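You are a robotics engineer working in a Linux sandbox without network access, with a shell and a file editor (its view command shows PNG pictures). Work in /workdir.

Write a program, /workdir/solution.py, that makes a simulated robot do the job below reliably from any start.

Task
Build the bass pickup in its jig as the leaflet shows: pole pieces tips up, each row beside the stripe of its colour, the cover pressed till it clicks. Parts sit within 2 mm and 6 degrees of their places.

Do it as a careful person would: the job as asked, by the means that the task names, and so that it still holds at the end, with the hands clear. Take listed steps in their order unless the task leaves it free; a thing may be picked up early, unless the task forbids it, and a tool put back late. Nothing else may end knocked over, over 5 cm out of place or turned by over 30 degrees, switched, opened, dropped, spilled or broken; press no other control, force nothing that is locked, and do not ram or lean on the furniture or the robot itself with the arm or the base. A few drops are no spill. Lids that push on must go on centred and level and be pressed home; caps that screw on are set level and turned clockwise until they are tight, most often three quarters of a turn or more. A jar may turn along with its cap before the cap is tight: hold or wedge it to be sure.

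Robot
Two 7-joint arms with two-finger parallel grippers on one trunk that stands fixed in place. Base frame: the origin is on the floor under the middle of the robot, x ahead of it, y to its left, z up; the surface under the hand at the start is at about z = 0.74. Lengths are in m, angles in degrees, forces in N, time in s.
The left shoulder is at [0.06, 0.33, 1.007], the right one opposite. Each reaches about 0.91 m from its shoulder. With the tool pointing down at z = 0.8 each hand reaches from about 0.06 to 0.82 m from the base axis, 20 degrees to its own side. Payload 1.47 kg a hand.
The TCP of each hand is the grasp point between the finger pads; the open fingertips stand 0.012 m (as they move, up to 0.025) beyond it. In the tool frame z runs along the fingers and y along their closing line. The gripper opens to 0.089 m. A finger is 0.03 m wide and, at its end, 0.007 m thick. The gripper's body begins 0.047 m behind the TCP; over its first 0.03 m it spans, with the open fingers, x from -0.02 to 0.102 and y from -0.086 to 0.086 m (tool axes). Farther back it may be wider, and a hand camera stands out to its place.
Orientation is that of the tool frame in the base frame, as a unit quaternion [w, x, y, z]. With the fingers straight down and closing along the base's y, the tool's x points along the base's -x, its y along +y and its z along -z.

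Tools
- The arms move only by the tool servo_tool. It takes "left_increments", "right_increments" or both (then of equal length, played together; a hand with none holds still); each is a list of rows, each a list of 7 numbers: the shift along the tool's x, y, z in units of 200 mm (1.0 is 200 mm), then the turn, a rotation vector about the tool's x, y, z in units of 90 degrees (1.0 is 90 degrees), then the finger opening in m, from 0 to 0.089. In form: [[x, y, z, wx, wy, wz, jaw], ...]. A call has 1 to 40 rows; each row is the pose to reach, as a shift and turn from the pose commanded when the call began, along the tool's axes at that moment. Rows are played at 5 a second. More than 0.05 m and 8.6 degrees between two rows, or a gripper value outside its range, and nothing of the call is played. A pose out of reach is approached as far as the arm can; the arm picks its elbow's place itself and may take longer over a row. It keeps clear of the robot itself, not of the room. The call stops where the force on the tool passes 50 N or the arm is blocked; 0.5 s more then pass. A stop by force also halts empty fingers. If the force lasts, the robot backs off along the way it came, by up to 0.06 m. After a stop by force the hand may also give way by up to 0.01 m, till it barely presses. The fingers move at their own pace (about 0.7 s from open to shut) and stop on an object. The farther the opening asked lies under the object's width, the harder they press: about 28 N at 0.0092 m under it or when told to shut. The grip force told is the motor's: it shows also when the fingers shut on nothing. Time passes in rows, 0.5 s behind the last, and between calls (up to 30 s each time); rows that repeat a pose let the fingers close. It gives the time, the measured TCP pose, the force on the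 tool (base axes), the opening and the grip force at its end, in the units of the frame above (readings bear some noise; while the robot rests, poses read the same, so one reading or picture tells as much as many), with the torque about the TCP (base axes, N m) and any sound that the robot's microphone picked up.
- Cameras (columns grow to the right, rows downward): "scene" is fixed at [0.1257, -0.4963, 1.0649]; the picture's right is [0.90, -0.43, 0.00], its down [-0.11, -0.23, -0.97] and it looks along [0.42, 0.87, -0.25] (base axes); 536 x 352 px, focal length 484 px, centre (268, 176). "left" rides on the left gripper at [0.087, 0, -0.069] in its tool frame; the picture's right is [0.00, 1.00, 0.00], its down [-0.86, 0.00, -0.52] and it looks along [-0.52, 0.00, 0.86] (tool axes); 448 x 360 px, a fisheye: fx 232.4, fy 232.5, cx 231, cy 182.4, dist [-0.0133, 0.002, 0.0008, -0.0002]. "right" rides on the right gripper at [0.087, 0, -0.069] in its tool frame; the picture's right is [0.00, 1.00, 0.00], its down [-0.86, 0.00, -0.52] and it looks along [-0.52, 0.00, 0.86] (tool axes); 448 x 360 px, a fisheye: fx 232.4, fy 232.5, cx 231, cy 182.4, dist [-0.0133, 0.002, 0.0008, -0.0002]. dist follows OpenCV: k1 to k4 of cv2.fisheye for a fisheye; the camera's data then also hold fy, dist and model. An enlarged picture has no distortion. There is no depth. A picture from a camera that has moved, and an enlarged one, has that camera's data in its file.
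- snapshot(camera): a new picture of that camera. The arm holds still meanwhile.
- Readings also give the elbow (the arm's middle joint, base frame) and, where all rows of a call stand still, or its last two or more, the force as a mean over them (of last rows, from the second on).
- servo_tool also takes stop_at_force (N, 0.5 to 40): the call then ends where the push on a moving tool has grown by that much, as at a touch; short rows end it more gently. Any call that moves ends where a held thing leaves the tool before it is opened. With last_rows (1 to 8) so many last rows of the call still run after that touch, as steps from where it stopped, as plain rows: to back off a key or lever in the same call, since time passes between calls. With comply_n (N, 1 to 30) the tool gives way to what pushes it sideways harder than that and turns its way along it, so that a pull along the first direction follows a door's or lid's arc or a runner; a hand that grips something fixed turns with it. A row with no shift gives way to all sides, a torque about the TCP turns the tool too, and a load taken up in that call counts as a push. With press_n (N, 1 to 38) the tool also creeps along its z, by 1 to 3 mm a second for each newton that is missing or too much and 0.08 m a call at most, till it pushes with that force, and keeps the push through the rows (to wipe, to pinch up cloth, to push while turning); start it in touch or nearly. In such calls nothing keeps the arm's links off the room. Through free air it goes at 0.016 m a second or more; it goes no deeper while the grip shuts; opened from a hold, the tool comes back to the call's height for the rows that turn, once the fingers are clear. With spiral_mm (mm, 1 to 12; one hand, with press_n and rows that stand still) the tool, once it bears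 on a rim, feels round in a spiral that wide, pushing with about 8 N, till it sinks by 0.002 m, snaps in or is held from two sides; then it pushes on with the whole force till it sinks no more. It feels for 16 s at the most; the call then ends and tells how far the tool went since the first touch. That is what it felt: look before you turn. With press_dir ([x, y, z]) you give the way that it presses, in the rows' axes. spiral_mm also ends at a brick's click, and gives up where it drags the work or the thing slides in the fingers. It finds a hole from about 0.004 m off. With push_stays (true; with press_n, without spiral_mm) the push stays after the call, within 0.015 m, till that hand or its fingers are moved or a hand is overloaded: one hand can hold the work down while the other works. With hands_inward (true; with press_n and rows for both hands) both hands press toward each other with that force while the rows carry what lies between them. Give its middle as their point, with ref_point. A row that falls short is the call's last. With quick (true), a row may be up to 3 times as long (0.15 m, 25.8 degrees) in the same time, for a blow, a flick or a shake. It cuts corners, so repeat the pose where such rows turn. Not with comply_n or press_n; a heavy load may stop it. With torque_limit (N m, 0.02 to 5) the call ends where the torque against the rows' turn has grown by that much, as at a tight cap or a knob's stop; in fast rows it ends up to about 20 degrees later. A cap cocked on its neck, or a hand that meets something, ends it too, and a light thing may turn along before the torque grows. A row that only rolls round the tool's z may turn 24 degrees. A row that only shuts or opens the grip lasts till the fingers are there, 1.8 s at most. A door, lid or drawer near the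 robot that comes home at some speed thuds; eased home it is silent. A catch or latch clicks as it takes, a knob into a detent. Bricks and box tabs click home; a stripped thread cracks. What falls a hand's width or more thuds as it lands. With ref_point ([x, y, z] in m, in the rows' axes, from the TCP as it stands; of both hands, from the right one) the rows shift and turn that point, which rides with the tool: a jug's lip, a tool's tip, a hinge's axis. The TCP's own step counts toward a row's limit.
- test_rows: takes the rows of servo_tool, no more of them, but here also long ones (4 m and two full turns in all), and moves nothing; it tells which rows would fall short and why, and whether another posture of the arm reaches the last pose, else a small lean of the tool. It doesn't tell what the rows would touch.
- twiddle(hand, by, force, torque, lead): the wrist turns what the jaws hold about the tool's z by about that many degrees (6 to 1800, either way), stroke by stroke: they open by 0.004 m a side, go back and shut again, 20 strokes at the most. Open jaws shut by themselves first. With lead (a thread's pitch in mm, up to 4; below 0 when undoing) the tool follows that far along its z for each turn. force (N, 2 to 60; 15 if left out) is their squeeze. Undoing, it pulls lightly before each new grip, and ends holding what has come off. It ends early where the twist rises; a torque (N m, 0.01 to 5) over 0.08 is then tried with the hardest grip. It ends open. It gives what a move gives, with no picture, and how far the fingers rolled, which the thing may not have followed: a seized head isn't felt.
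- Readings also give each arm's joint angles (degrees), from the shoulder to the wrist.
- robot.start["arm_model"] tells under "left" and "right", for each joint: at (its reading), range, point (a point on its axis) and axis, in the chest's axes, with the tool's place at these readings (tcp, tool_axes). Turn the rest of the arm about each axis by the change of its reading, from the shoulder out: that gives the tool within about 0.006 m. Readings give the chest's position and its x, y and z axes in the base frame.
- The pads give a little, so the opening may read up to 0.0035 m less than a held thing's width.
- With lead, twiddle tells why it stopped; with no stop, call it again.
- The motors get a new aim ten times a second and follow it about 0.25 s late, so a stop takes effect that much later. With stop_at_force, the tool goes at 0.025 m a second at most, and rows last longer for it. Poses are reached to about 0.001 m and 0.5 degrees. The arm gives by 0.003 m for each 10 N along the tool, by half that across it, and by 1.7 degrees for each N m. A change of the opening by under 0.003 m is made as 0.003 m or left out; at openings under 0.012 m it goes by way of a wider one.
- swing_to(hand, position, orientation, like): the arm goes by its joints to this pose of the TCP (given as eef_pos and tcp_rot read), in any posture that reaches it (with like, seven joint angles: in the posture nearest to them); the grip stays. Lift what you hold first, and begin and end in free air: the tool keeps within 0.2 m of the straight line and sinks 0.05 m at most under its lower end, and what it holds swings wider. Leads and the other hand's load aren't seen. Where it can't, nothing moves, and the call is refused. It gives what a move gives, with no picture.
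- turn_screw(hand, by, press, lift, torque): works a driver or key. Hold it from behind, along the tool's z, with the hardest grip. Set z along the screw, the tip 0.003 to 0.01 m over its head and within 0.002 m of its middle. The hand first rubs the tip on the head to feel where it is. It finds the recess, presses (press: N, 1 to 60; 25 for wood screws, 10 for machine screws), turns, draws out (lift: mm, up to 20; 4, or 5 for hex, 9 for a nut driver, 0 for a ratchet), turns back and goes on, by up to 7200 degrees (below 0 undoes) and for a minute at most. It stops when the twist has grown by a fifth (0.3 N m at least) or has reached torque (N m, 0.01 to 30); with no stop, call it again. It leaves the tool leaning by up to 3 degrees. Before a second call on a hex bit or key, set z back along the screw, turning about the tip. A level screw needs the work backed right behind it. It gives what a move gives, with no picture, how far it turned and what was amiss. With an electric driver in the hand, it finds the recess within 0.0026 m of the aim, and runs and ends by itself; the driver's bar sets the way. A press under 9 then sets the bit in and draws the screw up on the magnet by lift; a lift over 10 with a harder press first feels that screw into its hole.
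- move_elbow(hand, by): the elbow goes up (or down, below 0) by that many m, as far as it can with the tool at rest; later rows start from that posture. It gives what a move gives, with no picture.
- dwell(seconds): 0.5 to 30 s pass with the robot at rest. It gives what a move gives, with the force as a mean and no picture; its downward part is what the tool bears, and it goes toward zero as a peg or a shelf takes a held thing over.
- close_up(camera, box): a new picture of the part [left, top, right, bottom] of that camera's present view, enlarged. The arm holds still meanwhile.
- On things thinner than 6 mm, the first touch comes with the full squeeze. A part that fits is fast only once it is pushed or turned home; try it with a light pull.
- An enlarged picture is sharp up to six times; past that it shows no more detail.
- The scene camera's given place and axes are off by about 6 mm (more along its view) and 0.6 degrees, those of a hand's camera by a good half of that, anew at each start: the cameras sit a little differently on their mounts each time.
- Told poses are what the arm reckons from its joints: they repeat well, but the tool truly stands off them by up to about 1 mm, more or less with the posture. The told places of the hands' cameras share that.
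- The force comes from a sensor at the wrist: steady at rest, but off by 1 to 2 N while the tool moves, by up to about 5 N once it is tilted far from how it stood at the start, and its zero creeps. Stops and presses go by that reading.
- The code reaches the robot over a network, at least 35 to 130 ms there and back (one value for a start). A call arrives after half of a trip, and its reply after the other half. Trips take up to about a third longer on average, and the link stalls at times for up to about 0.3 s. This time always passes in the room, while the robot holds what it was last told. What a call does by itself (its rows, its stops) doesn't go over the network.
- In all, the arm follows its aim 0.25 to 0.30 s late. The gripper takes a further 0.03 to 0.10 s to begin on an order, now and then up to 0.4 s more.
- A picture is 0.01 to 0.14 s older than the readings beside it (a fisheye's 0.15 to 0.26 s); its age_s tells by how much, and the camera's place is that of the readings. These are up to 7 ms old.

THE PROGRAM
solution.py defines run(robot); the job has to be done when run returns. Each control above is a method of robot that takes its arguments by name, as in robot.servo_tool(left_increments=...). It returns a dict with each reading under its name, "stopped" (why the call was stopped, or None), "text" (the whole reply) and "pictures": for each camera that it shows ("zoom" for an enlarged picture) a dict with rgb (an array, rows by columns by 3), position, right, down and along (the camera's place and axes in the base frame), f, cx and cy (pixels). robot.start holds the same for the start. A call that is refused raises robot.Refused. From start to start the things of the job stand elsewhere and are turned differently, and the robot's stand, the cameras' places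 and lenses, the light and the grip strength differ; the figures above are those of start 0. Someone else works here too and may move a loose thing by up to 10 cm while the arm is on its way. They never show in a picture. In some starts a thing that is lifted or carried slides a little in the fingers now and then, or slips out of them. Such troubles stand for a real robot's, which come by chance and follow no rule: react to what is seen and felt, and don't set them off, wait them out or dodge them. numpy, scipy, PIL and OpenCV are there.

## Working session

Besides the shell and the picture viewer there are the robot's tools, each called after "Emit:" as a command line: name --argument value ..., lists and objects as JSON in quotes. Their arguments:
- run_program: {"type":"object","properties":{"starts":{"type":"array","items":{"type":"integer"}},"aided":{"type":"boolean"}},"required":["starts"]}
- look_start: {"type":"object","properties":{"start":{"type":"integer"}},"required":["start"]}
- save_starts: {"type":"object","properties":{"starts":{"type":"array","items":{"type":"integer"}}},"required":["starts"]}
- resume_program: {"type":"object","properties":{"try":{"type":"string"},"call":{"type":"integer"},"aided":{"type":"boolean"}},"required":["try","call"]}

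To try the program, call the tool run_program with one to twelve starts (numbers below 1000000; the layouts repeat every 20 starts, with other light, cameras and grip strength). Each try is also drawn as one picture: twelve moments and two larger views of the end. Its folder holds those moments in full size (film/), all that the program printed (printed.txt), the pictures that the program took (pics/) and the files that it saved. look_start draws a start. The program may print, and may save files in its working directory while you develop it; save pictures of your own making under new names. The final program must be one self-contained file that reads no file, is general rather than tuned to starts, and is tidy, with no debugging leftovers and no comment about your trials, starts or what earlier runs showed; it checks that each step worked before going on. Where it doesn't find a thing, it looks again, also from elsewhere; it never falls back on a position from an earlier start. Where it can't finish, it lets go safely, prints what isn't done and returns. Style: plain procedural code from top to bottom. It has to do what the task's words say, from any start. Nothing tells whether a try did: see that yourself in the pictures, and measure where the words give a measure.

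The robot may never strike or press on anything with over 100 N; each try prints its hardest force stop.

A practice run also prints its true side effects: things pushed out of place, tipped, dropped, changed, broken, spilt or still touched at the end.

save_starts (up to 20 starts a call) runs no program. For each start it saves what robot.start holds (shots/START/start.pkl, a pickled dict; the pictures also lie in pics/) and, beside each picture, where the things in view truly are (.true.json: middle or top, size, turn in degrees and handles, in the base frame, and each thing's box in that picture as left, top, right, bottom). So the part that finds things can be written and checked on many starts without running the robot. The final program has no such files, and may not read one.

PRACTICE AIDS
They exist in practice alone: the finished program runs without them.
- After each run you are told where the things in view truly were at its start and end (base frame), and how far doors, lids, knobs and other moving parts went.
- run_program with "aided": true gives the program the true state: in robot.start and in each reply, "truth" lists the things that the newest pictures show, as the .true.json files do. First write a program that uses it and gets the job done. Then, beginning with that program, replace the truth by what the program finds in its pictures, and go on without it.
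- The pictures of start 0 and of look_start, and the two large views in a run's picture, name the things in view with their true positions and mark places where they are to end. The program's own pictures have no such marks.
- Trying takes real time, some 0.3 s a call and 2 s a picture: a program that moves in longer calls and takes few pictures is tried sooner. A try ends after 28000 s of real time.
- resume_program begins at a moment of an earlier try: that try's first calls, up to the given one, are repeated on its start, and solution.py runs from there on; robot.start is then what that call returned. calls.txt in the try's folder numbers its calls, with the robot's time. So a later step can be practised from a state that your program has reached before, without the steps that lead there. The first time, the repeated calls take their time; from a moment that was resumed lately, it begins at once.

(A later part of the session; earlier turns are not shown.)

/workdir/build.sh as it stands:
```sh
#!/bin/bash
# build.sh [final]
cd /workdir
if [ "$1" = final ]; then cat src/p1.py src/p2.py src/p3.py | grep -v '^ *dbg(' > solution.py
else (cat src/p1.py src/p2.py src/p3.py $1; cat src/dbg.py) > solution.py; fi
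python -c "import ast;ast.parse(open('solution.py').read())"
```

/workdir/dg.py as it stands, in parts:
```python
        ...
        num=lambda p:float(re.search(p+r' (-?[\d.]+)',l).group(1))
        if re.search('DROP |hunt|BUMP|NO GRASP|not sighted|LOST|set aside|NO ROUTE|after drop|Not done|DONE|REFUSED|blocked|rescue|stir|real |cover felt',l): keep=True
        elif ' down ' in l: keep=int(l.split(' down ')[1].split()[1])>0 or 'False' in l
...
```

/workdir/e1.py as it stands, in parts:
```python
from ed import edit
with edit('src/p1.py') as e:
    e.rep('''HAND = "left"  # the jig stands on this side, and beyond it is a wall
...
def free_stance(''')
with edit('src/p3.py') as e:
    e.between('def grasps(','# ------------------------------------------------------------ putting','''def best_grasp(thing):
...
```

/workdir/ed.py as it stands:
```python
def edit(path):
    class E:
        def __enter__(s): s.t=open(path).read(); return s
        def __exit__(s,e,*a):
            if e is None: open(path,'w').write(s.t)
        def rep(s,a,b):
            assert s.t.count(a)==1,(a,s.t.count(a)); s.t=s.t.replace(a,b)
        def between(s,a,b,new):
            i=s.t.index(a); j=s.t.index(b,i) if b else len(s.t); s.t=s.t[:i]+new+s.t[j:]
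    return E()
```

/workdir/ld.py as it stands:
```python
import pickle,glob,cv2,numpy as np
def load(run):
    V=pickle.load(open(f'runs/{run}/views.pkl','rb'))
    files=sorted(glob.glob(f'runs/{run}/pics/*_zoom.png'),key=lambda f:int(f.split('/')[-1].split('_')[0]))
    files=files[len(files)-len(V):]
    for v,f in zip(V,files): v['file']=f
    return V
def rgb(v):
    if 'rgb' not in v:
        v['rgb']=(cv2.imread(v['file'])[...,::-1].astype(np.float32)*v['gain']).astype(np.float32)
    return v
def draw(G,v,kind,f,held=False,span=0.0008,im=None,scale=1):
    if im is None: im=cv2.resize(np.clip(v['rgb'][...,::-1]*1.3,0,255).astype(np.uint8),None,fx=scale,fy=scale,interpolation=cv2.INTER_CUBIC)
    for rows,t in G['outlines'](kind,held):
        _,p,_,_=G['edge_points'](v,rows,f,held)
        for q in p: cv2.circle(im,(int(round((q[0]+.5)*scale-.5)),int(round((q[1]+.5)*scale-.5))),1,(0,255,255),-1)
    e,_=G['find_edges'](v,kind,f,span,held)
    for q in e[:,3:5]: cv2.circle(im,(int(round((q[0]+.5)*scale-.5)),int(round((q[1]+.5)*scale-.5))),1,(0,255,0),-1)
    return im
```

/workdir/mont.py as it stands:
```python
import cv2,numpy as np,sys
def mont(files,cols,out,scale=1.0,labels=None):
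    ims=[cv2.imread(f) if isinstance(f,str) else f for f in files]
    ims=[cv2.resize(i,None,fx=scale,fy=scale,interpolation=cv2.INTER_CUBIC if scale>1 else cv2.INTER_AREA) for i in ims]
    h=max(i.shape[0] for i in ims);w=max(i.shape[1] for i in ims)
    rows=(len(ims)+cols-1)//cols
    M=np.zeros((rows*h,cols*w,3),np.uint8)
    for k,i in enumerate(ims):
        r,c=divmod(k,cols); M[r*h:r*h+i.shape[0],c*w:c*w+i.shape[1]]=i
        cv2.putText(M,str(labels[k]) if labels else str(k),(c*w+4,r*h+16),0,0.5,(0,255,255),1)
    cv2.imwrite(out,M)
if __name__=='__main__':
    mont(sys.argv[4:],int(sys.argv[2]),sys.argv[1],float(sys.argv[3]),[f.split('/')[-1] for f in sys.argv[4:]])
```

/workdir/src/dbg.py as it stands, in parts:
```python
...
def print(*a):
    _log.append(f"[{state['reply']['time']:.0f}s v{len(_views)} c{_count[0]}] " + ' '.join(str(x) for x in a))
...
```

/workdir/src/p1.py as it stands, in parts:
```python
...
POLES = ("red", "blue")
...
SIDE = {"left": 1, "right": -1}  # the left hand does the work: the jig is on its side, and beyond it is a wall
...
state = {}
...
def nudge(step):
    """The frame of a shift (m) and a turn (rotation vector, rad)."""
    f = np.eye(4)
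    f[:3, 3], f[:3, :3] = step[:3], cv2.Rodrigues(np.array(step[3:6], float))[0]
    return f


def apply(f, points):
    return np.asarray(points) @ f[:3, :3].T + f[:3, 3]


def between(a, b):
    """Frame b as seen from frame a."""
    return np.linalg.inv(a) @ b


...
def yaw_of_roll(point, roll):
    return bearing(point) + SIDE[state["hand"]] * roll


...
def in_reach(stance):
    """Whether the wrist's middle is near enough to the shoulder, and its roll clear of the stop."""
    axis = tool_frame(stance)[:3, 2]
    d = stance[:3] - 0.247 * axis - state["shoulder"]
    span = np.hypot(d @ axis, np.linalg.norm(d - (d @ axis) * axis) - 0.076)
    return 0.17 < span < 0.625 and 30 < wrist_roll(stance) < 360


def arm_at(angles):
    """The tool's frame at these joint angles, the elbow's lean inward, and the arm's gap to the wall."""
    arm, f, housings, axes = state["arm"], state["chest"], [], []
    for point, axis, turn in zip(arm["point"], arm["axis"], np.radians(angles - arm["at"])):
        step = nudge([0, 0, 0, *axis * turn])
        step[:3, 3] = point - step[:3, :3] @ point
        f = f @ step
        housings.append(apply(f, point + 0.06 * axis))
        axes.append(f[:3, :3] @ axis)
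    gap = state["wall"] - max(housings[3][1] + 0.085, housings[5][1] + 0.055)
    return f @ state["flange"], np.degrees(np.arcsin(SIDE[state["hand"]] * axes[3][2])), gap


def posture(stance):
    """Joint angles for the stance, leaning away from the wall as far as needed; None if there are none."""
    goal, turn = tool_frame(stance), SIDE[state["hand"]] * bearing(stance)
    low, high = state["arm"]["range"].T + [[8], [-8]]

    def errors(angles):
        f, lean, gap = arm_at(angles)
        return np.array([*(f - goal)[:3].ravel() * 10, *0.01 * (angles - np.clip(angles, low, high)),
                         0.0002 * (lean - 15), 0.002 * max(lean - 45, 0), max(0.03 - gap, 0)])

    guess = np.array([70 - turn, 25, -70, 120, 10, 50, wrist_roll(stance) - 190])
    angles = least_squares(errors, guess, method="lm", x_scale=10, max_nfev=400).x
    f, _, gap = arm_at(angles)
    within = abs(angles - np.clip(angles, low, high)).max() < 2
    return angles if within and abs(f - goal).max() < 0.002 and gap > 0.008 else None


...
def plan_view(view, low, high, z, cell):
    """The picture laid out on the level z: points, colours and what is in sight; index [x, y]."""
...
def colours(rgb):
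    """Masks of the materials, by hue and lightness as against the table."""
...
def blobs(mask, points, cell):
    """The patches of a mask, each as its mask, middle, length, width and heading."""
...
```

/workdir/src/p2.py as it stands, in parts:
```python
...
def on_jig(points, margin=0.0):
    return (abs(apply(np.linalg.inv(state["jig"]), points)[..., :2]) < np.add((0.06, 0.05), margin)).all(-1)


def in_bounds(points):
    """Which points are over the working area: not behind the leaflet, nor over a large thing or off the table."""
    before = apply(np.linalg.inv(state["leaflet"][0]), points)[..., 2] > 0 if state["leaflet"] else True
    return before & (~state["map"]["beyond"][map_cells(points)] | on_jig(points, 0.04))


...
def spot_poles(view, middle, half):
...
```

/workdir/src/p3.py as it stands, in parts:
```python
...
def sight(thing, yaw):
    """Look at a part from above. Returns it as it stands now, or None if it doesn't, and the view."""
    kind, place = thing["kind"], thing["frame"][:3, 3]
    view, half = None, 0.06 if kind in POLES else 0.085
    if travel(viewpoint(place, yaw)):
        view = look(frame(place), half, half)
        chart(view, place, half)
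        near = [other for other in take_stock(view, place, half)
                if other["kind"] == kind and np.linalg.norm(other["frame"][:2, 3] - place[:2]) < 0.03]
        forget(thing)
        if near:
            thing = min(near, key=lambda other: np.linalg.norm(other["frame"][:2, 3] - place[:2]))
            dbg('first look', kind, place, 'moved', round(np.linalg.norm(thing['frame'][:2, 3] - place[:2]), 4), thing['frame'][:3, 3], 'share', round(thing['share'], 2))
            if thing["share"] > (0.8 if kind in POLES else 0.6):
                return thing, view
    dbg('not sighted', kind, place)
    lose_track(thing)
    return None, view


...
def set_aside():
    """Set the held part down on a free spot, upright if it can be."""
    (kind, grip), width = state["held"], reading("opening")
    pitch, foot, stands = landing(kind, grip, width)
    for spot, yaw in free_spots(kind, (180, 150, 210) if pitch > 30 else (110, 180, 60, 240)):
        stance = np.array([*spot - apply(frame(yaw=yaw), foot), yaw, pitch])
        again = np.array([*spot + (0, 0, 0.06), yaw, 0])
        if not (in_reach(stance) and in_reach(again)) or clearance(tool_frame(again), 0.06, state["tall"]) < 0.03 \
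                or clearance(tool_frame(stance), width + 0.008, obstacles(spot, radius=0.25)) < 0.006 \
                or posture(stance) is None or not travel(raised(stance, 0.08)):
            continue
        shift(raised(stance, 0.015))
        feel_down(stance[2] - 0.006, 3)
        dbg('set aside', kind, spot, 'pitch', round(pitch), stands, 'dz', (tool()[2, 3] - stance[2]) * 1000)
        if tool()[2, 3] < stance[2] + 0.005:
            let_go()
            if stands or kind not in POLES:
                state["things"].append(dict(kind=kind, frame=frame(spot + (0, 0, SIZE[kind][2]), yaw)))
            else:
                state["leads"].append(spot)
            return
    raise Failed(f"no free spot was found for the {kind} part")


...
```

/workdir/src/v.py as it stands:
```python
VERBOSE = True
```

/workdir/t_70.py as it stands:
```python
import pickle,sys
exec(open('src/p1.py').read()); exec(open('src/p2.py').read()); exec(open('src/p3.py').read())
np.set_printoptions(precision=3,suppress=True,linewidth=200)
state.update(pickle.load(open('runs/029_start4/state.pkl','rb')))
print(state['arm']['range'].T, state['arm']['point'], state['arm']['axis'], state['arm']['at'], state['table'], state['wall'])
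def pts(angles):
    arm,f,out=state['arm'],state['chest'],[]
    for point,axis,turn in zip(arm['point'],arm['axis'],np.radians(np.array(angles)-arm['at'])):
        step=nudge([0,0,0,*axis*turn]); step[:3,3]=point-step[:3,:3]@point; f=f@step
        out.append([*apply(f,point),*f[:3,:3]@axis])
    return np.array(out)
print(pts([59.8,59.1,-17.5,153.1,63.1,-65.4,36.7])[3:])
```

View /workdir/runs/029_start4/film.png

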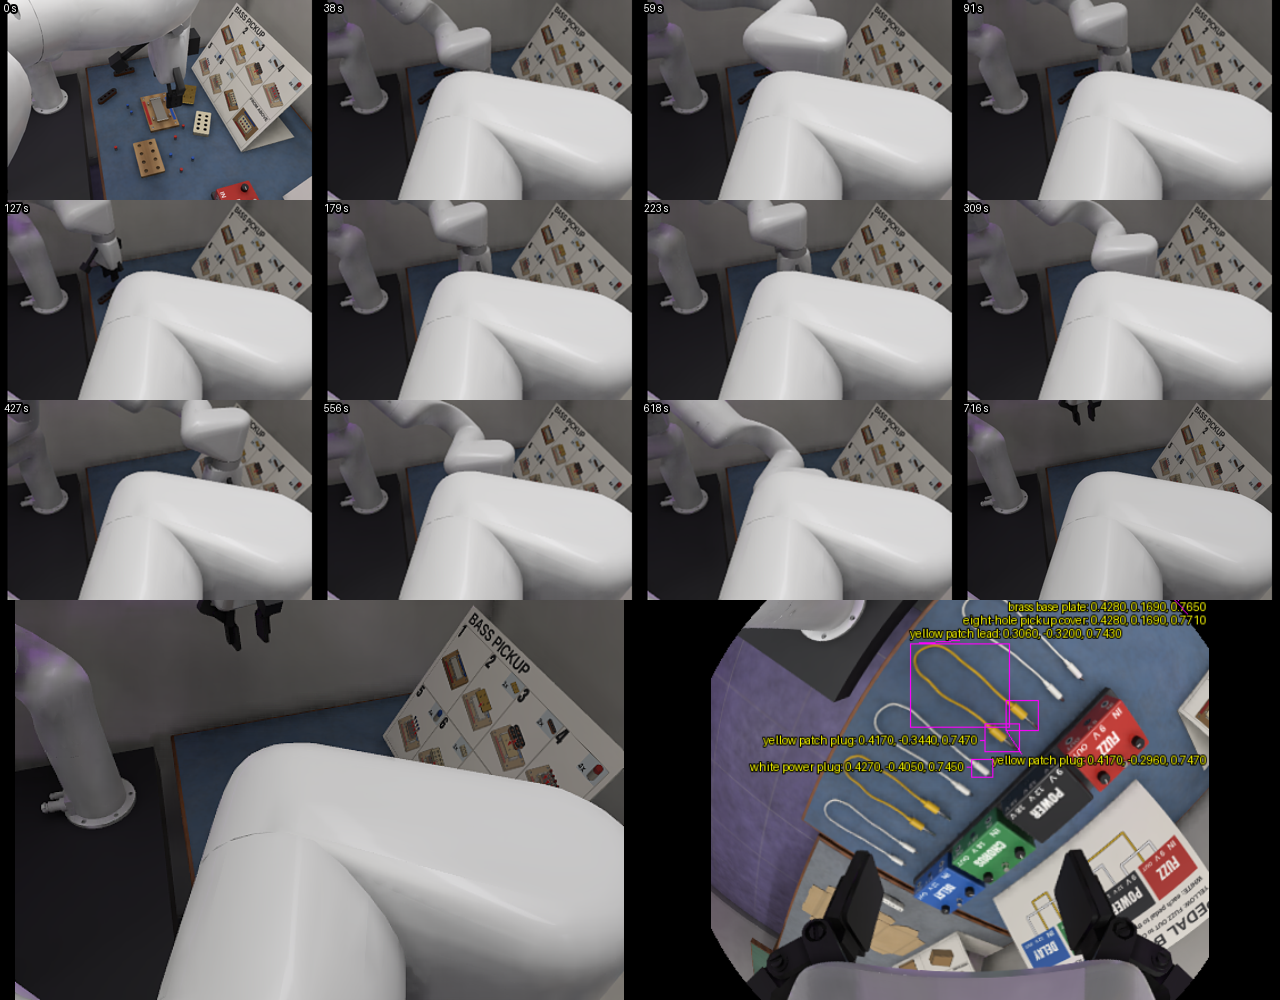

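```bash
cd /workdir && cat >> t_70.py <<'EOF'
for spot in ((0.33,0.13),(0.45,0.17),(0.55,0.17),(0.45,0.33),(0.55,0.0)):
  print(spot)
  for roll in (60,90,120,150,180,210,240,270,300,330):
    st=np.array([*spot,0.765,yaw_of_roll(spot,roll),70])
    a=posture(st)
    if a is None: print('  ',roll,in_reach(st),None); continue
    P=pts(a); print('  ',roll,in_reach(st),np.round(a),P[4,:3])
EOF
python t_70.py | tail -55
```

```text
(0.33, 0.13)
   60 True [  18.   43.   -6.  110.   36.   95. -167.] [0.513 0.228 0.919]
   90 True [   9.   33.   -6.  130.   55.   82. -167.] [0.439 0.306 0.919]
   120 True None
   150 True None
   180 False [131. 110. -33. 170.  37. -84. 104.] [0.193 0.323 0.867]
   210 True [111.  63. -17. 161.  69. -61.  49.] [0.089 0.216 0.803]
   240 True [122.  34. -45. 151. -67.  49. 167.] [0.134 0.063 0.919]
   270 True [ 96.  36. -26. 131. -42.  69. 157.] [ 0.183 -0.02   0.915]
   300 True [ 81.  45. -21. 111. -23.  86. 155.] [ 0.274 -0.073  0.914]
   330 True [ 65.  52. -19.  95.  -7. 102. 160.] [ 0.389 -0.071  0.916]
(0.45, 0.17)
   60 True [  15.   56.  -18.   88.   47.  107. -164.] [0.601 0.313 0.918]
   90 True [  21.   46.  -29.  113.   70.   98. -164.] [0.51  0.369 0.918]
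   120 True None
   150 True None
   180 True None
   210 True [ 76.  58. -18. 149.  58. -67.  32.] [0.193 0.176 0.789]
   240 True [ 79.  34. -28. 137. -78.  57. 164.] [0.274 0.06  0.918]
   270 True [ 71.  43. -22. 116. -46.  73. 151.] [ 0.337 -0.01   0.912]
   300 True [ 58.  55. -18.  90. -26.  94. 149.] [ 0.44  -0.043  0.911]
   330 True [ 44.  67. -16.  64.  -9. 116. 156.] [ 0.553 -0.013  0.915]
(0.55, 0.17)
   60 True [   8.   74.  -19.   52.   56.  119. -150.] [0.681 0.338 0.911]
   90 True [  21.   59.  -35.   92.   81.  106. -155.] [0.584 0.378 0.914]
   120 True [  16.   41.  -23.  121.   97.   82. -156.] [0.477 0.367 0.915]
   150 True None
   180 True [ 36.  58. -18. 139.   3. -85.  17.] [0.313 0.271 0.781]
   210 True [ 60.  58. -18. 132.  54. -62.  17.] [0.294 0.139 0.781]
   240 True [ 63.  41. -23. 121. -79.  56. 156.] [0.374 0.054 0.915]
   270 True [ 57.  53. -19.  95. -48.  77. 143.] [ 0.441 -0.017  0.907]
   300 True [ 45.  73. -16.  55. -29. 108. 140.] [ 0.546 -0.047  0.904]
   330 False None
(0.45, 0.33)
   60 True None
   90 True None
   120 True None
   150 True None
   180 True None
   210 True [ 59.  59. -17. 154.  61. -67.  37.] [0.208 0.244 0.793]
   240 True [ 62.  32. -29. 142. -76.  57. 166.] [0.331 0.16  0.919]
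   270 True [ 52.  41. -23. 122. -45.  71. 154.] [0.416 0.121 0.913]
   300 True [ 39.  51. -19.  99. -25.  91. 151.] [0.523 0.131 0.912]
   330 True [ 24.  61. -17.  77.  -8. 110. 158.] [0.616 0.201 0.916]
(0.55, 0.0)
   60 False None
   90 True [  23.   65.  -17.   71.   73.   98. -142.] [0.629 0.202 0.905]
   120 True [  31.   48.  -20.  105.   99.   79. -148.] [0.525 0.212 0.91 ]
   150 True [ 29.  62. -17. 112. -47. -75.  17.] [0.457 0.24  0.781]
   180 True [ 50.  59. -18. 126.   1. -73.  16.] [0.349 0.161 0.781]
   210 True [ 70.  61. -17. 116.  55. -56.   6.] [0.293 0.026 0.778]
   240 True [ 71.  48. -20. 106. -78.  56. 148.] [ 0.344 -0.056  0.91 ]
   270 True [ 66.  64. -17.  73. -48.  82. 135.] [ 0.386 -0.147  0.9  ]
   300 False None
   330 False None
```

```bash
cd /workdir && python - <<'EOF'
from ed import edit
with edit('src/p1.py') as e:
    e.between('''def arm_at(angles):''','''def posture(stance):''','''def arm_at(angles):
    """The tool's frame at these joint angles, the elbow's lean inward, and the arm's gap to the wall or the table."""
    arm, f, joints, axes = state["arm"], state["chest"], [], []
    for point, axis, turn in zip(arm["point"], arm["axis"], np.radians(angles - arm["at"])):
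        step = nudge([0, 0, 0, *axis * turn])
        step[:3, 3] = point - step[:3, :3] @ point
        f = f @ step
        joints.append(apply(f, point))
        axes.append(f[:3, :3] @ axis)
    elbow, wrist = (joints[k] + 0.06 * axes[k] for k in (3, 5))
    gap = min(state["wall"] - max(elbow[1] + 0.085, wrist[1] + 0.055), joints[5][2] - state["table"] - 0.11)
    return f @ state["flange"], np.degrees(np.arcsin(SIDE[state["hand"]] * axes[3][2])), gap


''')
with edit('src/p3.py') as e:
    e.rep('(180, 150, 210) if pitch > 30','(270, 300, 245, 95) if pitch > 30')
EOF
sed -n '/^def arm_at/,/^def use/p' src/p1.py | tail -22 | head -8
cat > t_ns.py <<'EOF'
import pickle,sys
exec(open('src/p1.py').read()); exec(open('src/p2.py').read()); exec(open('src/p3.py').read())
from ld import *
from mont import mont
dbg=lambda *a:None
np.set_printoptions(precision=3,suppress=True,linewidth=200)
ims=[];lab=[]
for run,n,place in (('029_start0',44,(0.557,0.086,0.757)),('029_start0',66,(0.493,0.194,0.757)),('029_start5',72,(0.544,0.176,0.758))):
    state.update(pickle.load(open(f'runs/{run}/state.pkl','rb')))
    v=rgb(load(run)[n-1]); place=np.array(place)
    points,c,seen=plan_view(v,place[:2]-0.03,place[:2]+0.03,state['table']+0.016,0.0007)
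    m=colours(c); 
    print(run,n,[(b[1],b[2],b[3]) for b in blobs(m['blue']&seen,points,0.0007)], in_bounds(place[None]), on_jig(place), [(t['kind'],t['frame'][:3,3],t['share']) for t in spot_poles(v,place,0.06)])
    print(c[40:46,40:46].reshape(-1,3).mean(0), v['gain'])
    ims.append(cv2.imread(v['file'])); lab.append(run)
    o=c.copy(); o[m['blue']]=(0,255,255); o[~seen]*=0.3
    ims.append(cv2.resize(np.clip(np.hstack([c,o]),0,255).astype(np.uint8)[...,::-1],None,fx=3,fy=3,interpolation=0)); lab.append('plan')
mont(ims,2,'tmp/m.png',0.8,lab)
EOF
python t_ns.py
```

```text
    gap = min(state["wall"] - max(elbow[1] + 0.085, wrist[1] + 0.055), joints[5][2] - state["table"] - 0.11)
    return f @ state["flange"], np.degrees(np.arcsin(SIDE[state["hand"]] * axes[3][2])), gap


def posture(stance):
    """Joint angles for the stance, leaning away from the wall as far as needed; None if there are none."""
    goal, turn = tool_frame(stance), SIDE[state["hand"]] * bearing(stance)
    low, high = state["arm"]["range"].T + [[8], [-8]]
029_start0 44 [(array([0.557, 0.086]), 0.010500003051757812, 0.009799975585937499)] [ True] False [('blue', array([0.557, 0.086, 0.758]), 0.6)]
[ 64.669  90.758 184.873] [1.25  1.215 1.272]
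029_start0 66 [(array([0.492, 0.195]), 0.010599515151977539, 0.010104528617858885)] [ True] False [('blue', array([0.492, 0.195, 0.758]), 0.6333333333333333)]
[ 69.216 100.964 183.637] [1.25  1.231 1.286]
029_start5 72 [(array([0.544, 0.175]), 0.010599532318115234, 0.010104558181762695)] [ True] False [('blue', array([0.545, 0.176, 0.758]), 0.7666666666666667)]
[ 61.021  91.216 169.727] [1.013 1.021 1.035]
```

View /workdir/tmp/m.png

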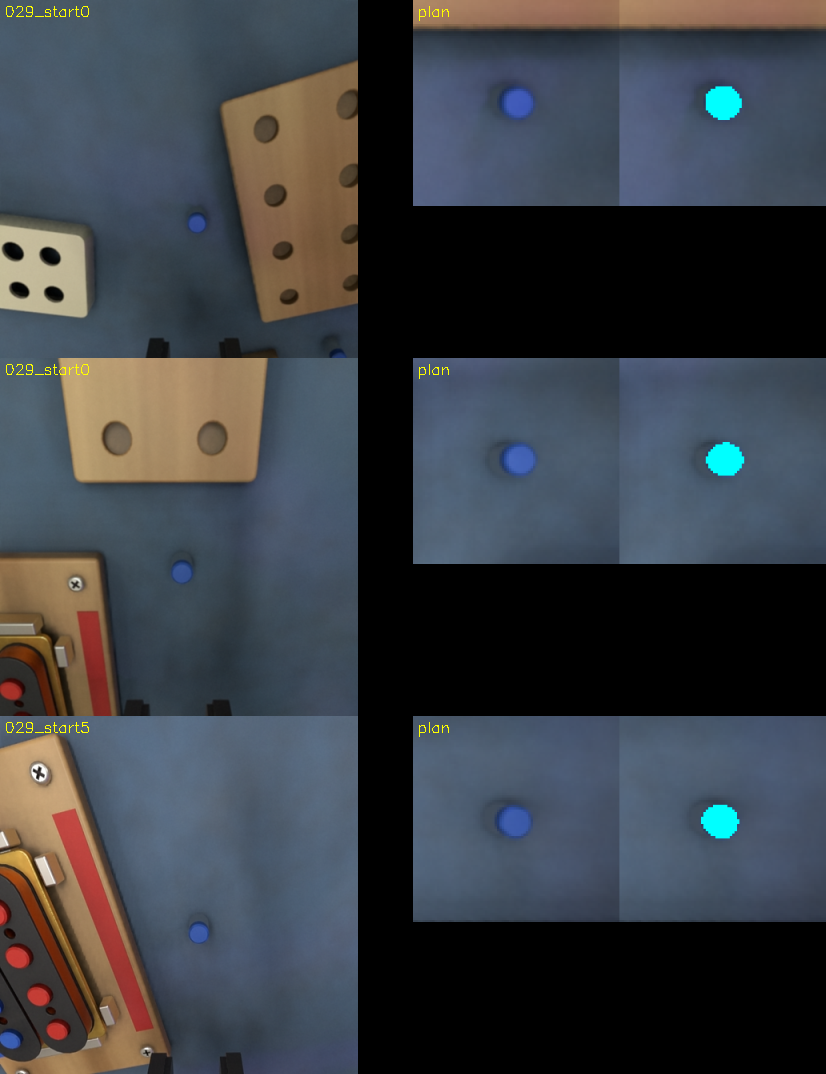

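```bash
cd /workdir && python - <<'EOF'
from ed import edit
with edit('src/p3.py') as e:
    e.rep('''            if thing["share"] > (0.8 if kind in POLES else 0.6):''','''            if thing["share"] > 0.55:''')
EOF
sed -i "s/if re.search('DROP |hunt|BUMP/if re.search('DROP |hunt|BUMP/" dg.py; ./build.sh src/v.py
```

```text
(no output)
```

Emit:
run_program --starts '[6,7,8,9,10,11,12]'

```text
start 6: the program ran to its end; ended at 534 s after 454 calls; force stops 0; side effects: none; picture: runs/030_start6/film.png
truly, at the start (base frame, m): brass base plate middle [0.658, 0.403, 0.757], turned -82.0 degrees; pickup coil middle [0.408, 0.296, 0.747], turned 174.0 degrees; pickup coil middle [0.57, 0.394, 0.747], turned 105.0 degrees; red-tipped pole piece middle [0.476, 0.184, 0.749], turned 97.0 degrees; blue-tipped pole piece middle [0.525, 0.121, 0.749], turned -152.0 degrees; blue-tipped pole piece middle [0.577, 0.1, 0.749], turned 122.0 degrees; red-tipped pole piece middle [0.643, -0.024, 0.749], turned 135.0 degrees; blue-tipped pole piece middle [0.495, 0.248, 0.749], turned 30.0 degrees; red-tipped pole piece middle [0.512, 0.218, 0.749], turned 9.0 degrees; red-tipped pole piece middle [0.508, 0.031, 0.754], turned -89.0 degrees; blue-tipped pole piece middle [0.414, 0.161, 0.749], turned 84.0 degrees; eight-hole pickup cover middle [0.651, 0.075, 0.748], turned -76.0 degrees; white power lead middle [0.466, -0.16, 0.742]; white power plug middle [0.577, -0.136, 0.745], turned 90.0 degrees; magnet block middle [0.49, 0.046, 0.745], turned -89.0 degrees; white power plug middle [0.577, -0.184, 0.745], turned 90.0 degrees
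truly, at the end (base frame, m): brass base plate middle [0.579, 0.221, 0.765], turned -90.0 degrees; pickup coil middle [0.59, 0.221, 0.77], turned 91.0 degrees; pickup coil middle [0.567, 0.221, 0.77], turned 90.0 degrees; red-tipped pole piece middle [0.567, 0.249, 0.772], turned 101.0 degrees; blue-tipped pole piece middle [0.591, 0.192, 0.772], turned -140.0 degrees; blue-tipped pole piece middle [0.59, 0.211, 0.772], turned 140.0 degrees; red-tipped pole piece middle [0.568, 0.23, 0.772], turned 148.0 degrees; blue-tipped pole piece middle [0.59, 0.23, 0.772], turned 33.0 degrees; red-tipped pole piece middle [0.568, 0.192, 0.772], turned -101.0 degrees; red-tipped pole piece middle [0.568, 0.211, 0.772], turned -56.0 degrees; blue-tipped pole piece middle [0.59, 0.249, 0.772], turned 101.0 degrees; eight-hole pickup cover middle [0.579, 0.221, 0.771], turned -90.0 degrees; yellow patch lead middle [0.456, -0.27, 0.743]; yellow patch plug middle [0.567, -0.294, 0.747], turned 90.0 degrees; white power plug middle [0.577, -0.355, 0.745], turned 90.0 degrees; yellow patch plug middle [0.567, -0.246, 0.747], turned 90.0 degrees

start 7: the program ran to its end; ended at 449 s after 391 calls; force stops 0; side effects: none; picture: runs/030_start7/film.png
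truly, at the start (base frame, m): brass base plate middle [0.504, 0.373, 0.757], turned -69.0 degrees; pickup coil middle [0.385, 0.179, 0.747], turned -39.0 degrees; pickup coil middle [0.641, 0.067, 0.747], turned -98.0 degrees; red-tipped pole piece middle [0.408, 0.088, 0.749], turned -54.0 degrees; blue-tipped pole piece middle [0.363, 0.009, 0.749], turned -133.0 degrees; blue-tipped pole piece middle [0.383, -0.036, 0.749], turned 37.0 degrees; red-tipped pole piece middle [0.435, -0.125, 0.749], turned 110.0 degrees; blue-tipped pole piece middle [0.613, 0.176, 0.749], turned -101.0 degrees; red-tipped pole piece middle [0.517, 0.015, 0.749], turned -130.0 degrees; red-tipped pole piece middle [0.599, -0.098, 0.749], turned -138.0 degrees; blue-tipped pole piece middle [0.634, -0.111, 0.749], turned -132.0 degrees; eight-hole pickup cover middle [0.569, 0.012, 0.748], turned -86.0 degrees; white power lead middle [0.416, -0.21, 0.742]; white power plug middle [0.527, -0.186, 0.745], turned 90.0 degrees; white power plug middle [0.527, -0.234, 0.745], turned 90.0 degrees; magnet block middle [0.448, 0.0, 0.745], turned -90.0 degrees
truly, at the end (base frame, m): brass base plate middle [0.528, 0.17, 0.765], turned -90.0 degrees; pickup coil middle [0.54, 0.169, 0.77], turned -90.0 degrees; pickup coil middle [0.517, 0.17, 0.77], turned -91.0 degrees; red-tipped pole piece middle [0.517, 0.16, 0.772], turned -28.0 degrees; blue-tipped pole piece middle [0.54, 0.16, 0.772], turned -101.0 degrees; blue-tipped pole piece middle [0.54, 0.179, 0.772], turned 79.0 degrees; red-tipped pole piece middle [0.517, 0.179, 0.772], turned 150.0 degrees; blue-tipped pole piece middle [0.54, 0.198, 0.772], turned -101.0 degrees; red-tipped pole piece middle [0.516, 0.141,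 0.772], turned -56.0 degrees; red-tipped pole piece middle [0.517, 0.198, 0.772], turned -103.0 degrees; blue-tipped pole piece middle [0.54, 0.141, 0.772], turned -120.0 degrees; eight-hole pickup cover middle [0.528, 0.17, 0.771], turned -91.0 degrees; yellow patch lead middle [0.406, -0.32, 0.743]; yellow patch plug middle [0.517, -0.344, 0.747], turned 90.0 degrees; yellow patch plug middle [0.517, -0.296, 0.747], turned 90.0 degrees; small cork block middle [0.504, 0.373, 0.746], turned -69.0 degrees

start 8: the program ran to its end; ended at 91 s after 75 calls; force stops 0; side effects: none; picture: runs/030_start8/film.png
truly, at the start (base frame, m): brass base plate middle [0.605, 0.388, 0.757], turned -99.0 degrees; pickup coil middle [0.526, 0.382, 0.747], turned -89.0 degrees; pickup coil middle [0.444, 0.231, 0.747], turned 129.0 degrees; red-tipped pole piece middle [0.406, 0.111, 0.754], turned -81.0 degrees; blue-tipped pole piece middle [0.411, 0.081, 0.754], turned -81.0 degrees; blue-tipped pole piece middle [0.54, 0.034, 0.749], turned -7.0 degrees; red-tipped pole piece middle [0.475, -0.089, 0.749], turned -85.0 degrees; blue-tipped pole piece middle [0.68, 0.099, 0.749], turned -92.0 degrees; red-tipped pole piece middle [0.562, 0.007, 0.749], turned 140.0 degrees; red-tipped pole piece middle [0.61, -0.048, 0.749], turned 174.0 degrees; blue-tipped pole piece middle [0.559, -0.026, 0.749], turned 71.0 degrees; eight-hole pickup cover middle [0.664, -0.006, 0.748], turned 79.0 degrees; white power lead middle [0.466, -0.21, 0.742]; magnet block middle [0.431, 0.069, 0.745], turned -81.0 degrees; white power plug middle [0.577, -0.186, 0.745], turned 90.0 degrees; small cork block middle [0.605, 0.388, 0.746], turned -99.0 degrees
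truly, at the end (base frame, m): brass base plate middle [0.578, 0.17, 0.765], turned -90.0 degrees; pickup coil middle [0.526, 0.382, 0.747], turned -89.0 degrees; pickup coil middle [0.444, 0.231, 0.747], turned 129.0 degrees; red-tipped pole piece middle [0.406, 0.111, 0.754], turned -81.0 degrees; blue-tipped pole piece middle [0.411, 0.081, 0.754], turned -81.0 degrees; blue-tipped pole piece middle [0.54, 0.034, 0.749], turned -7.0 degrees; red-tipped pole piece middle [0.475, -0.089, 0.749], turned -85.0 degrees; blue-tipped pole piece middle [0.68, 0.099, 0.749], turned -92.0 degrees; red-tipped pole piece middle [0.562, 0.007, 0.749], turned 140.0 degrees; red-tipped pole piece middle [0.61, -0.048, 0.749], turned 174.0 degrees; blue-tipped pole piece middle [0.559, -0.026, 0.749], turned 71.0 degrees; eight-hole pickup cover middle [0.664, -0.006, 0.748], turned 79.0 degrees; yellow patch lead middle [0.457, -0.32, 0.743]; white power lead middle [0.466, -0.21, 0.742]; yellow patch plug middle [0.567, -0.344, 0.747], turned 90.0 degrees; yellow patch plug middle [0.567, -0.296, 0.747], turned 90.0 degrees

start 9: the program ran to its end; ended at 632 s after 505 calls; force stops 0; side effects: none; picture: runs/030_start9/film.png
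truly, at the start (base frame, m): brass base plate middle [0.59, 0.365, 0.757], turned -72.0 degrees; pickup coil middle [0.446, 0.436, 0.747], turned 132.0 degrees; pickup coil middle [0.347, 0.211, 0.747], turned -81.0 degrees; red-tipped pole piece middle [0.401, 0.281, 0.749], turned -21.0 degrees; blue-tipped pole piece middle [0.561, 0.06, 0.749], turned 122.0 degrees; red-tipped pole piece middle [0.43, -0.045, 0.754], turned -90.0 degrees; blue-tipped pole piece middle [0.348, 0.105, 0.749], turned 7.0 degrees; red-tipped pole piece middle [0.398, 0.16, 0.749], turned 23.0 degrees; red-tipped pole piece middle [0.37, 0.133, 0.749], turned -122.0 degrees; blue-tipped pole piece middle [0.467, -0.115, 0.749], turned -77.0 degrees; eight-hole pickup cover middle [0.588, -0.019, 0.748], turned -121.0 degrees; magnet block middle [0.448, 0.0, 0.745], turned -90.0 degrees; white power plug middle [0.527, -0.186, 0.745], turned 90.0 degrees; pickup leaflet middle [0.768, 0.069, 0.873], turned -89.0 degrees; white power lead middle [0.416, -0.21, 0.742]; white power plug middle [0.527, -0.234, 0.745], turned 90.0 degrees
truly, at the end (base frame, m): brass base plate middle [0.528, 0.17, 0.765], turned -90.0 degrees; pickup coil middle [0.54, 0.17, 0.77], turned 90.0 degrees; pickup coil middle [0.517, 0.17, 0.77], turned -90.0 degrees; red-tipped pole piece middle [0.517, 0.18, 0.772], turned -18.0 degrees; blue-tipped pole piece middle [0.54, 0.18, 0.772], turned 140.0 degrees; blue-tipped pole piece middle [0.54, 0.142, 0.772], turned -34.0 degrees; red-tipped pole piece middle [0.517, 0.161, 0.772], turned -56.0 degrees; blue-tipped pole piece middle [0.541, 0.199, 0.772], turned 34.0 degrees; red-tipped pole piece middle [0.517, 0.199, 0.772], turned 35.0 degrees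; red-tipped pole piece middle [0.517, 0.142, 0.772], turned -103.0 degrees; blue-tipped pole piece middle [0.54, 0.161, 0.772], turned -34.0 degrees; eight-hole pickup cover middle [0.528, 0.17, 0.771], turned -90.0 degrees; yellow patch lead middle [0.406, -0.32, 0.743]; yellow patch plug middle [0.517, -0.344, 0.747], turned 90.0 degrees; yellow patch plug middle [0.517, -0.296, 0.747], turned 90.0 degrees; white power lead middle [0.416, -0.21, 0.742]

start 10: the program ran to its end; ended at 435 s after 390 calls; force stops 0; side effects: none; picture: runs/030_start10/film.png
truly, at the start (base frame, m): brass base plate middle [0.617, 0.336, 0.757], turned -108.0 degrees; pickup coil middle [0.482, 0.391, 0.747], turned -137.0 degrees; pickup coil middle [0.37, 0.41, 0.747], turned 39.0 degrees; red-tipped pole piece middle [0.448, 0.129, 0.749], turned -29.0 degrees; blue-tipped pole piece middle [0.43, 0.015, 0.754], turned -90.0 degrees; blue-tipped pole piece middle [0.366, 0.099, 0.749], turned 73.0 degrees; red-tipped pole piece middle [0.561, 0.034, 0.749], turned -166.0 degrees; blue-tipped pole piece middle [0.43, 0.045, 0.754], turned -125.0 degrees; red-tipped pole piece middle [0.426, 0.198, 0.749], turned 113.0 degrees; red-tipped pole piece middle [0.533, -0.041, 0.749], turned -95.0 degrees; blue-tipped pole piece middle [0.504, -0.065, 0.749], turned 85.0 degrees; eight-hole pickup cover middle [0.608, -0.05, 0.748], turned 9.0 degrees; white power plug middle [0.527, -0.186, 0.745], turned 90.0 degrees; white power plug middle [0.527, -0.234, 0.745], turned 90.0 degrees; white power lead middle [0.416, -0.21, 0.742]; magnet block middle [0.448, 0.0, 0.745], turned -90.0 degrees
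truly, at the end (base frame, m): brass base plate middle [0.529, 0.171, 0.765], turned -90.0 degrees; pickup coil middle [0.517, 0.17, 0.77], turned -90.0 degrees; pickup coil middle [0.54, 0.17, 0.77], turned -90.0 degrees; red-tipped pole piece middle [0.517, 0.199, 0.772], turned -11.0 degrees; blue-tipped pole piece middle [0.54, 0.142, 0.772], turned -59.0 degrees; blue-tipped pole piece middle [0.54, 0.18, 0.772], turned 101.0 degrees; red-tipped pole piece middle [0.518, 0.161, 0.772], turned -146.0 degrees; blue-tipped pole piece middle [0.54, 0.161, 0.772], turned -106.0 degrees; red-tipped pole piece middle [0.518, 0.18, 0.772], turned 124.0 degrees; red-tipped pole piece middle [0.517, 0.142, 0.772], turned -33.0 degrees; blue-tipped pole piece middle [0.54, 0.199, 0.772], turned 124.0 degrees; eight-hole pickup cover middle [0.529, 0.171, 0.771], turned 90.0 degrees; yellow patch lead middle [0.407, -0.32, 0.743]; yellow patch plug middle [0.517, -0.344, 0.747], turned 90.0 degrees; yellow patch plug middle [0.517, -0.296, 0.747], turned 90.0 degrees; white power lead middle [0.416, -0.21, 0.742]

start 11: the program ran to its end; ended at 416 s after 378 calls; force stops 0; side effects: none; picture: runs/030_start11/film.png
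truly, at the start (base frame, m): brass base plate middle [0.626, 0.339, 0.757], turned -52.0 degrees; pickup coil middle [0.484, 0.326, 0.747], turned -98.0 degrees; pickup coil middle [0.373, 0.366, 0.747], turned -48.0 degrees; red-tipped pole piece middle [0.327, 0.147, 0.749], turned 21.0 degrees; blue-tipped pole piece middle [0.454, 0.14, 0.749], turned 99.0 degrees; blue-tipped pole piece middle [0.326, 0.028, 0.749], turned -9.0 degrees; red-tipped pole piece middle [0.36, -0.09, 0.749], turned 52.0 degrees; blue-tipped pole piece middle [0.604, 0.107, 0.749], turned 136.0 degrees; red-tipped pole piece middle [0.375, 0.047, 0.749], turned -7.0 degrees; red-tipped pole piece middle [0.481, -0.044, 0.754], turned -70.0 degrees; blue-tipped pole piece middle [0.326, -0.044, 0.749], turned 161.0 degrees; eight-hole pickup cover middle [0.602, 0.011, 0.748], turned -68.0 degrees; magnet block middle [0.459, -0.036, 0.745], turned -70.0 degrees; white power plug middle [0.527, -0.186, 0.745], turned 90.0 degrees; white power lead middle [0.416, -0.21, 0.742]; white power plug middle [0.527, -0.234, 0.745], turned 90.0 degrees
truly, at the end (base frame, m): brass base plate middle [0.529, 0.169, 0.765], turned -90.0 degrees; pickup coil middle [0.517, 0.169, 0.77], turned -90.0 degrees; pickup coil middle [0.54, 0.169, 0.77], turned -90.0 degrees; red-tipped pole piece middle [0.517, 0.141, 0.772], turned 55.0 degrees; blue-tipped pole piece middle [0.54, 0.141, 0.772], turned 101.0 degrees; blue-tipped pole piece middle [0.54, 0.16, 0.772], turned 34.0 degrees; red-tipped pole piece middle [0.517, 0.198, 0.772], turned 100.0 degrees; blue-tipped pole piece middle [0.54, 0.179, 0.772], turned 147.0 degrees; red-tipped pole piece middle [0.517, 0.16, 0.772], turned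 27.0 degrees; red-tipped pole piece middle [0.517, 0.179, 0.772], turned -37.0 degrees; blue-tipped pole piece middle [0.54, 0.198, 0.772], turned -151.0 degrees; eight-hole pickup cover middle [0.529, 0.169, 0.771], turned -90.0 degrees; yellow patch lead middle [0.406, -0.32, 0.743]; yellow patch plug middle [0.517, -0.344, 0.747], turned 90.0 degrees; yellow patch plug middle [0.517, -0.296, 0.747], turned 90.0 degrees; white power lead middle [0.416, -0.21, 0.742]

start 12: the program ran to its end; ended at 450 s after 390 calls; force stops 0; side effects: none; picture: runs/030_start12/film.png
truly, at the start (base frame, m): brass base plate middle [0.552, 0.346, 0.757], turned -60.0 degrees; pickup coil middle [0.351, 0.459, 0.747], turned -26.0 degrees; pickup coil middle [0.301, 0.259, 0.747], turned -32.0 degrees; red-tipped pole piece middle [0.289, 0.081, 0.754], turned -77.0 degrees; blue-tipped pole piece middle [0.354, 0.154, 0.749], turned -117.0 degrees; blue-tipped pole piece middle [0.302, 0.023, 0.754], turned -77.0 degrees; red-tipped pole piece middle [0.47, 0.071, 0.749], turned -97.0 degrees; blue-tipped pole piece middle [0.513, 0.169, 0.749], turned 83.0 degrees; red-tipped pole piece middle [0.534, 0.205, 0.749], turned -126.0 degrees; red-tipped pole piece middle [0.462, 0.037, 0.749], turned -45.0 degrees; blue-tipped pole piece middle [0.444, -0.003, 0.749], turned 30.0 degrees; eight-hole pickup cover middle [0.551, 0.02, 0.748], turned 68.0 degrees; magnet block middle [0.316, 0.041, 0.745], turned -77.0 degrees; white power plug middle [0.427, -0.136, 0.745], turned 90.0 degrees; white power lead middle [0.316, -0.16, 0.742]; white power plug middle [0.427, -0.184, 0.745], turned 90.0 degrees
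truly, at the end (base frame, m): brass base plate middle [0.429, 0.221, 0.765], turned -90.0 degrees; pickup coil middle [0.417, 0.221, 0.77], turned -90.0 degrees; pickup coil middle [0.44, 0.22, 0.77], turned -90.0 degrees; red-tipped pole piece middle [0.417, 0.192, 0.772], turned -50.0 degrees; blue-tipped pole piece middle [0.44, 0.192, 0.772], turned -123.0 degrees; blue-tipped pole piece middle [0.441, 0.23, 0.772], turned -32.0 degrees; red-tipped pole piece middle [0.418, 0.211, 0.772], turned -78.0 degrees; blue-tipped pole piece middle [0.44, 0.211, 0.772], turned 100.0 degrees; red-tipped pole piece middle [0.418, 0.23, 0.772], turned -123.0 degrees; red-tipped pole piece middle [0.417, 0.249, 0.772], turned -11.0 degrees; blue-tipped pole piece middle [0.441, 0.249, 0.772], turned 58.0 degrees; eight-hole pickup cover middle [0.429, 0.221, 0.771], turned 90.0 degrees; white power plug middle [0.427, -0.355, 0.745], turned 90.0 degrees; yellow patch plug middle [0.417, -0.294, 0.747], turned 90.0 degrees; yellow patch lead middle [0.306, -0.27, 0.743]; pedal board middle [0.539, -0.38, 0.782], turned -90.0 degrees
```

```bash
cd /workdir && python dg.py 030 150 | head -90
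```

```text
== 030_start6
  [137s v26 c113] held coil 0.003 change [ 0.395 -0.059 -1.814] [-0.832 -0.498 0.225] share 0.95
  [232s v39 c200] down red 1 touched True left 4.03 xy [-0.313 -1.039] F [0.3, -0.2, 0.7]
  [251s v42 c218] BUMP 6.879
  [287s v50 c245] hunt fit [513. 217.8 749.4] tilt 0 yaw 0
  [296s v50 c250] BUMP 6.872
  [332s v58 c277] hunt fit [513.3 217.9 749.4] tilt 0 yaw 0
  [478s v76 c403] down blue 1 touched True left 14.2 xy [ 0.474 -0.691] F [-0.4, -0.5, 1.4]
  [482s v77 c407] down blue 2 touched True left 14.2 xy [ 0.059 -0.650] F [0.2, -0.7, 0.9]
  [486s v78 c411] down blue 3 touched True left 4.5 xy [ 0.262 -1.114] F [0.6, -0.4, 0.7]
  [530s v82 c450] cover felt 0.7
  [532s v83 c453] DONE
  [534s v83 c454] real 825 views 83
== 030_start7
  [377s v57 c328] set aside blue [0.432 0.208 0.740] pitch 12 True dz -0.229
  [444s v64 c387] cover felt 0.8
  [446s v65 c390] DONE
  [449s v65 c391] real 718 views 65
== 030_start8
  [86s v19 c73] swing_to [0.582, 0.324, 0.990] stopped: stopped (left hand): the arm was blocked; the commanded pose is now the measured one J [-18.7, 0
  [89s v19 c73] REFUSED servo_tool {} row 1 steps farther than a row can; nothing moved
  [89s v19 c73] Not done: first coil, second coil, red pole 1, red pole 2, red pole 3, red pole 4, blue pole 1, blue pole 2, blue pole 3, blue pole 4, c
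  [90s v19 c74] real 116 views 19
== 030_start9
  [128s v24 c101] first look coil [0.458 0.422 0.754] moved 0.019 [0.445 0.436 0.753] share 0.76
  [143s v25 c112] set aside coil [0.48 0.304 0.740] pitch -12 True dz 0.262
  [187s v31 c149] second look [-0.271 -0.920 -1.207] height -4.0 share 0.0
  [223s v39 c175] hunt fit [427.2 117.4 749.2] tilt 0 yaw -0
  [309s v49 c247] down red 1 touched True left 15.4 xy [0.173 0.459] F [0.0, -0.2, -0.3]
  [314s v50 c251] down red 2 touched True left 2.6 xy [0.245 0.154] F [0.1, -0.5, 0.5]
  [464s v69 c377] BUMP 6.455
  [501s v77 c406] hunt fit [596.9 114.3 749.7] tilt 0 yaw 0
  [510s v77 c411] BUMP 6.040
  [549s v85 c440] hunt fit [597. 114.4 750.7] tilt 0 yaw -0
  [572s v87 c458] down blue 1 touched True left 15.01 xy [-0.219 -0.055] F [-0.3, 0.0, 0.6]
  [577s v88 c462] down blue 2 touched True left 4.32 xy [0.871 0.498] F [-0.3, -0.3, -0.7]
  [626s v92 c501] cover felt 0.5
  [628s v93 c504] DONE
  [632s v93 c505] real 940 views 93
== 030_start10
  [133s v26 c113] held coil 0.003 change [-0.301 0.123 -1.159] [ 0.070 -1.486 0.246] share 0.93
  [168s v31 c146] down red 1 touched True left 13.7 xy [ 0.565 -0.485] F [0.1, 0.2, 0.6]
  [172s v32 c150] down red 2 touched True left 14.4 xy [ 0.464 -0.092] F [0.2, 0.3, -0.2]
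  [176s v33 c154] down red 3 touched True left 4.9 xy [ 0.239 -0.890] F [0.1, -0.1, 0.0]
  [356s v58 c320] down blue 1 touched True left 4.5 xy [ 0.610 -0.592] F [0.4, -0.3, 0.5]
  [430s v66 c386] cover felt 0.3
  [432s v67 c389] DONE
  [435s v67 c390] real 692 views 67
== 030_start11
  [396s v63 c362] down cover 1 touched True left 2.04 xy [ 0.236 -0.162] F [-0.2, 0.4, 0.3]
  [410s v63 c374] cover felt 0.6
  [412s v64 c377] DONE
  [416s v64 c378] real 694 views 64
== 030_start12
  [81s v19 c65] down plate 1 touched True left 0.63 xy [ 0.013 -0.172] F [-0.1, 0.4, 0.8]
  [208s v36 c177] down red 1 touched True left 14.4 xy [ 0.012 -0.413] F [0.0, -0.2, 0.1]
  [212s v37 c181] down red 2 touched True left 14.2 xy [ 0.047 -0.152] F [0.0, -0.3, 0.0]
  [216s v38 c185] down red 3 touched True left 4.5 xy [ 0.687 -0.588] F [-0.1, -0.2, 0.7]
  [446s v66 c386] cover felt 0.4
  [448s v67 c389] DONE
  [450s v67 c390] real 713 views 67
```

```bash
cd /workdir && tail -14 runs/030_start8/log.txt | cut -c1-330; for s in 6 9; do echo; grep -B9 BUMP runs/030_start$s/log.txt | grep 'way\|look\|BUMP\|servo' | sed 's/stopped: stopped.*J/STOP J/; s/J \[[^]]*\]//' | cut -c1-220; done
```

```text
[81s v18 c68]     servo_tool [0.5784, 0.1711, 0.7971] stopped: None J [44.5, 30.3, -29.8, 110.5, 21.0, 44.4, -87.0] F [-0.3, 0.0, 0.3] []
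[82s v18 c68] plate felt -0.0
[82s v18 c69]     swing_to [0.5785, 0.211, 0.8379] stopped: None J [42.9, 24.2, -32.6, 112.2, 17.2, 48.2, -88.8] F [-0.3, -0.2, 0.1] []
[83s v18 c70]     dwell [0.5786, 0.2107, 0.8377] stopped: None J [42.9, 24.3, -32.6, 112.0, 17.2, 48.3, -88.8] F [-0.1, 0.1, 0.3] []
[84s v19 c71] inspect plate [ 0.1655 -0.603  -0.0001] -0.12 coloured 1.0 share 0.77
[84s v19 c72]     servo_tool [0.5787, 0.2107, 0.8377] stopped: None J [43.0, 24.3, -32.6, 112.0, 17.2, 48.3, -88.8] F [-0.2, 0.1, 0.3] []
[86s v19 c72] route 1 [ 0.5241  0.4124  0.8392 90.9648  0.    ] J [-119.  -39.  102.  123.   47.   57. -132.]
[86s v19 c73]     swing_to [0.582, 0.3241, 0.9909] stopped: stopped (left hand): the arm was blocked; the commanded pose is now the measured one J [-18.7, 0.0, 10.6, 119.1, 33.3, 51.7, -99.9] F [-0.2, -0.3, 0.0] []
[89s v19 c73]    off plan [-119.  -39.  102.  123.   47.   57. -132.] [100.  39. -92.  -4. -14.  -6.  32.]
[89s v19 c73]    REFUSED servo_tool {} row 1 steps farther than a row can; nothing moved
[89s v19 c73] Not done: first coil, second coil, red pole 1, red pole 2, red pole 3, red pole 4, blue pole 1, blue pole 2, blue pole 3, blue pole 4, cover; row 1 steps farther than a row can; nothing moved.
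[89s v19 c73] route 1 [  0.3599   0.3      1.0608 104.2423   0.    ] J [-29. -39.  24. 132.  15.  85. -87.]
[89s v19 c74]     swing_to [0.3597, 0.3, 1.0612] stopped: None J [-25.0, -38.8, 21.7, 132.5, 13.6, 84.1, -85.0] F [-0.5, -0.1, 0.4] []
[90s v19 c74] real 116 views 19

[245s v41 c213] first look red [0.5132 0.2181 0.7584] moved 0.0003 [0.513  0.2181 0.7584] share 0.65
[245s v41 c213] way stance [ 0.505   0.2181  0.7763 90.      0.    ] least 0.0095 width 0.0095 opening 0.0175 square 1.0 cost 0.0005 sink 0.0 gap 0.0053 merit 0.0045
[248s v42 c216] second look [ 0.2698 -0.2563 -0.252 ] height -0.8 share 1.0
[248s v42 c217]     servo_tool [0.5054, 0.218, 0.8082] stopped: None  F [0.5, -0.4, 0.4] []
[249s v42 c218]     servo_tool [0.5057, 0.2179, 0.7829] STOP  F [0.2, -0.4, 0.9] []
[251s v42 c218] BUMP 6.879571905618831
[287s v50 c245] way stance [  0.505    0.2178   0.776  120.       0.    ] least 0.0095 width 0.0095 opening 0.0135 square 1.0 cost 0.0011 sink 0.0 gap 0.0039 merit 0.0027
[287s v50 c246]     servo_tool [0.4791, 0.2482, 0.8372] stopped: None  F [0.4, -0.3, 0.2] []
[293s v50 c249]     servo_tool [0.5049, 0.2175, 0.8079] stopped: None  F [0.3, -0.3, 0.2] []
[294s v50 c250]     servo_tool [0.5058, 0.2179, 0.7829] STOP  F [0.4, -0.3, 1.0] []
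[296s v50 c250] BUMP 6.872074794988858

[458s v68 c372] first look blue [0.5979 0.1171 0.7581] moved 0.0031 [0.5968 0.1142 0.7581] share 1.0
[458s v68 c372] way stance [ 0.6048  0.1142  0.776  75.      0.    ] least 0.0095 width 0.0095 opening 0.0175 square 1.0 cost 0.0005 sink 0.0 gap 0.0056 merit 0.0045
[460s v69 c375] second look [-0.0963 -0.1356  0.1724] height 0.6 share 1.0
[460s v69 c376]     servo_tool [0.6043, 0.1152, 0.8074] stopped: None  F [-0.4, 0.4, -0.1] []
[462s v69 c377]     servo_tool [0.6059, 0.1147, 0.7826] STOP  F [-0.2, 0.1, 0.9] []
[464s v69 c377] BUMP 6.455123301655319
[501s v77 c406] way stance [  0.6049   0.1143   0.7763 105.       0.    ] least 0.0095 width 0.0095 opening 0.0175 square 1.0 cost 0.0005 sink 0.0 gap 0.0059 merit 0.0045
[501s v77 c407]     servo_tool [0.5573, 0.1476, 0.8356] stopped: None  F [-0.1, 0.0, 0.1] []
[507s v77 c410]     servo_tool [0.6042, 0.1145, 0.8077] stopped: None  F [-0.4, 0.0, 0.2] []
[508s v77 c411]     servo_tool [0.6046, 0.1139, 0.7823] STOP  F [0.0, 0.1, 0.8] []
[510s v77 c411] BUMP 6.040696626980924
```

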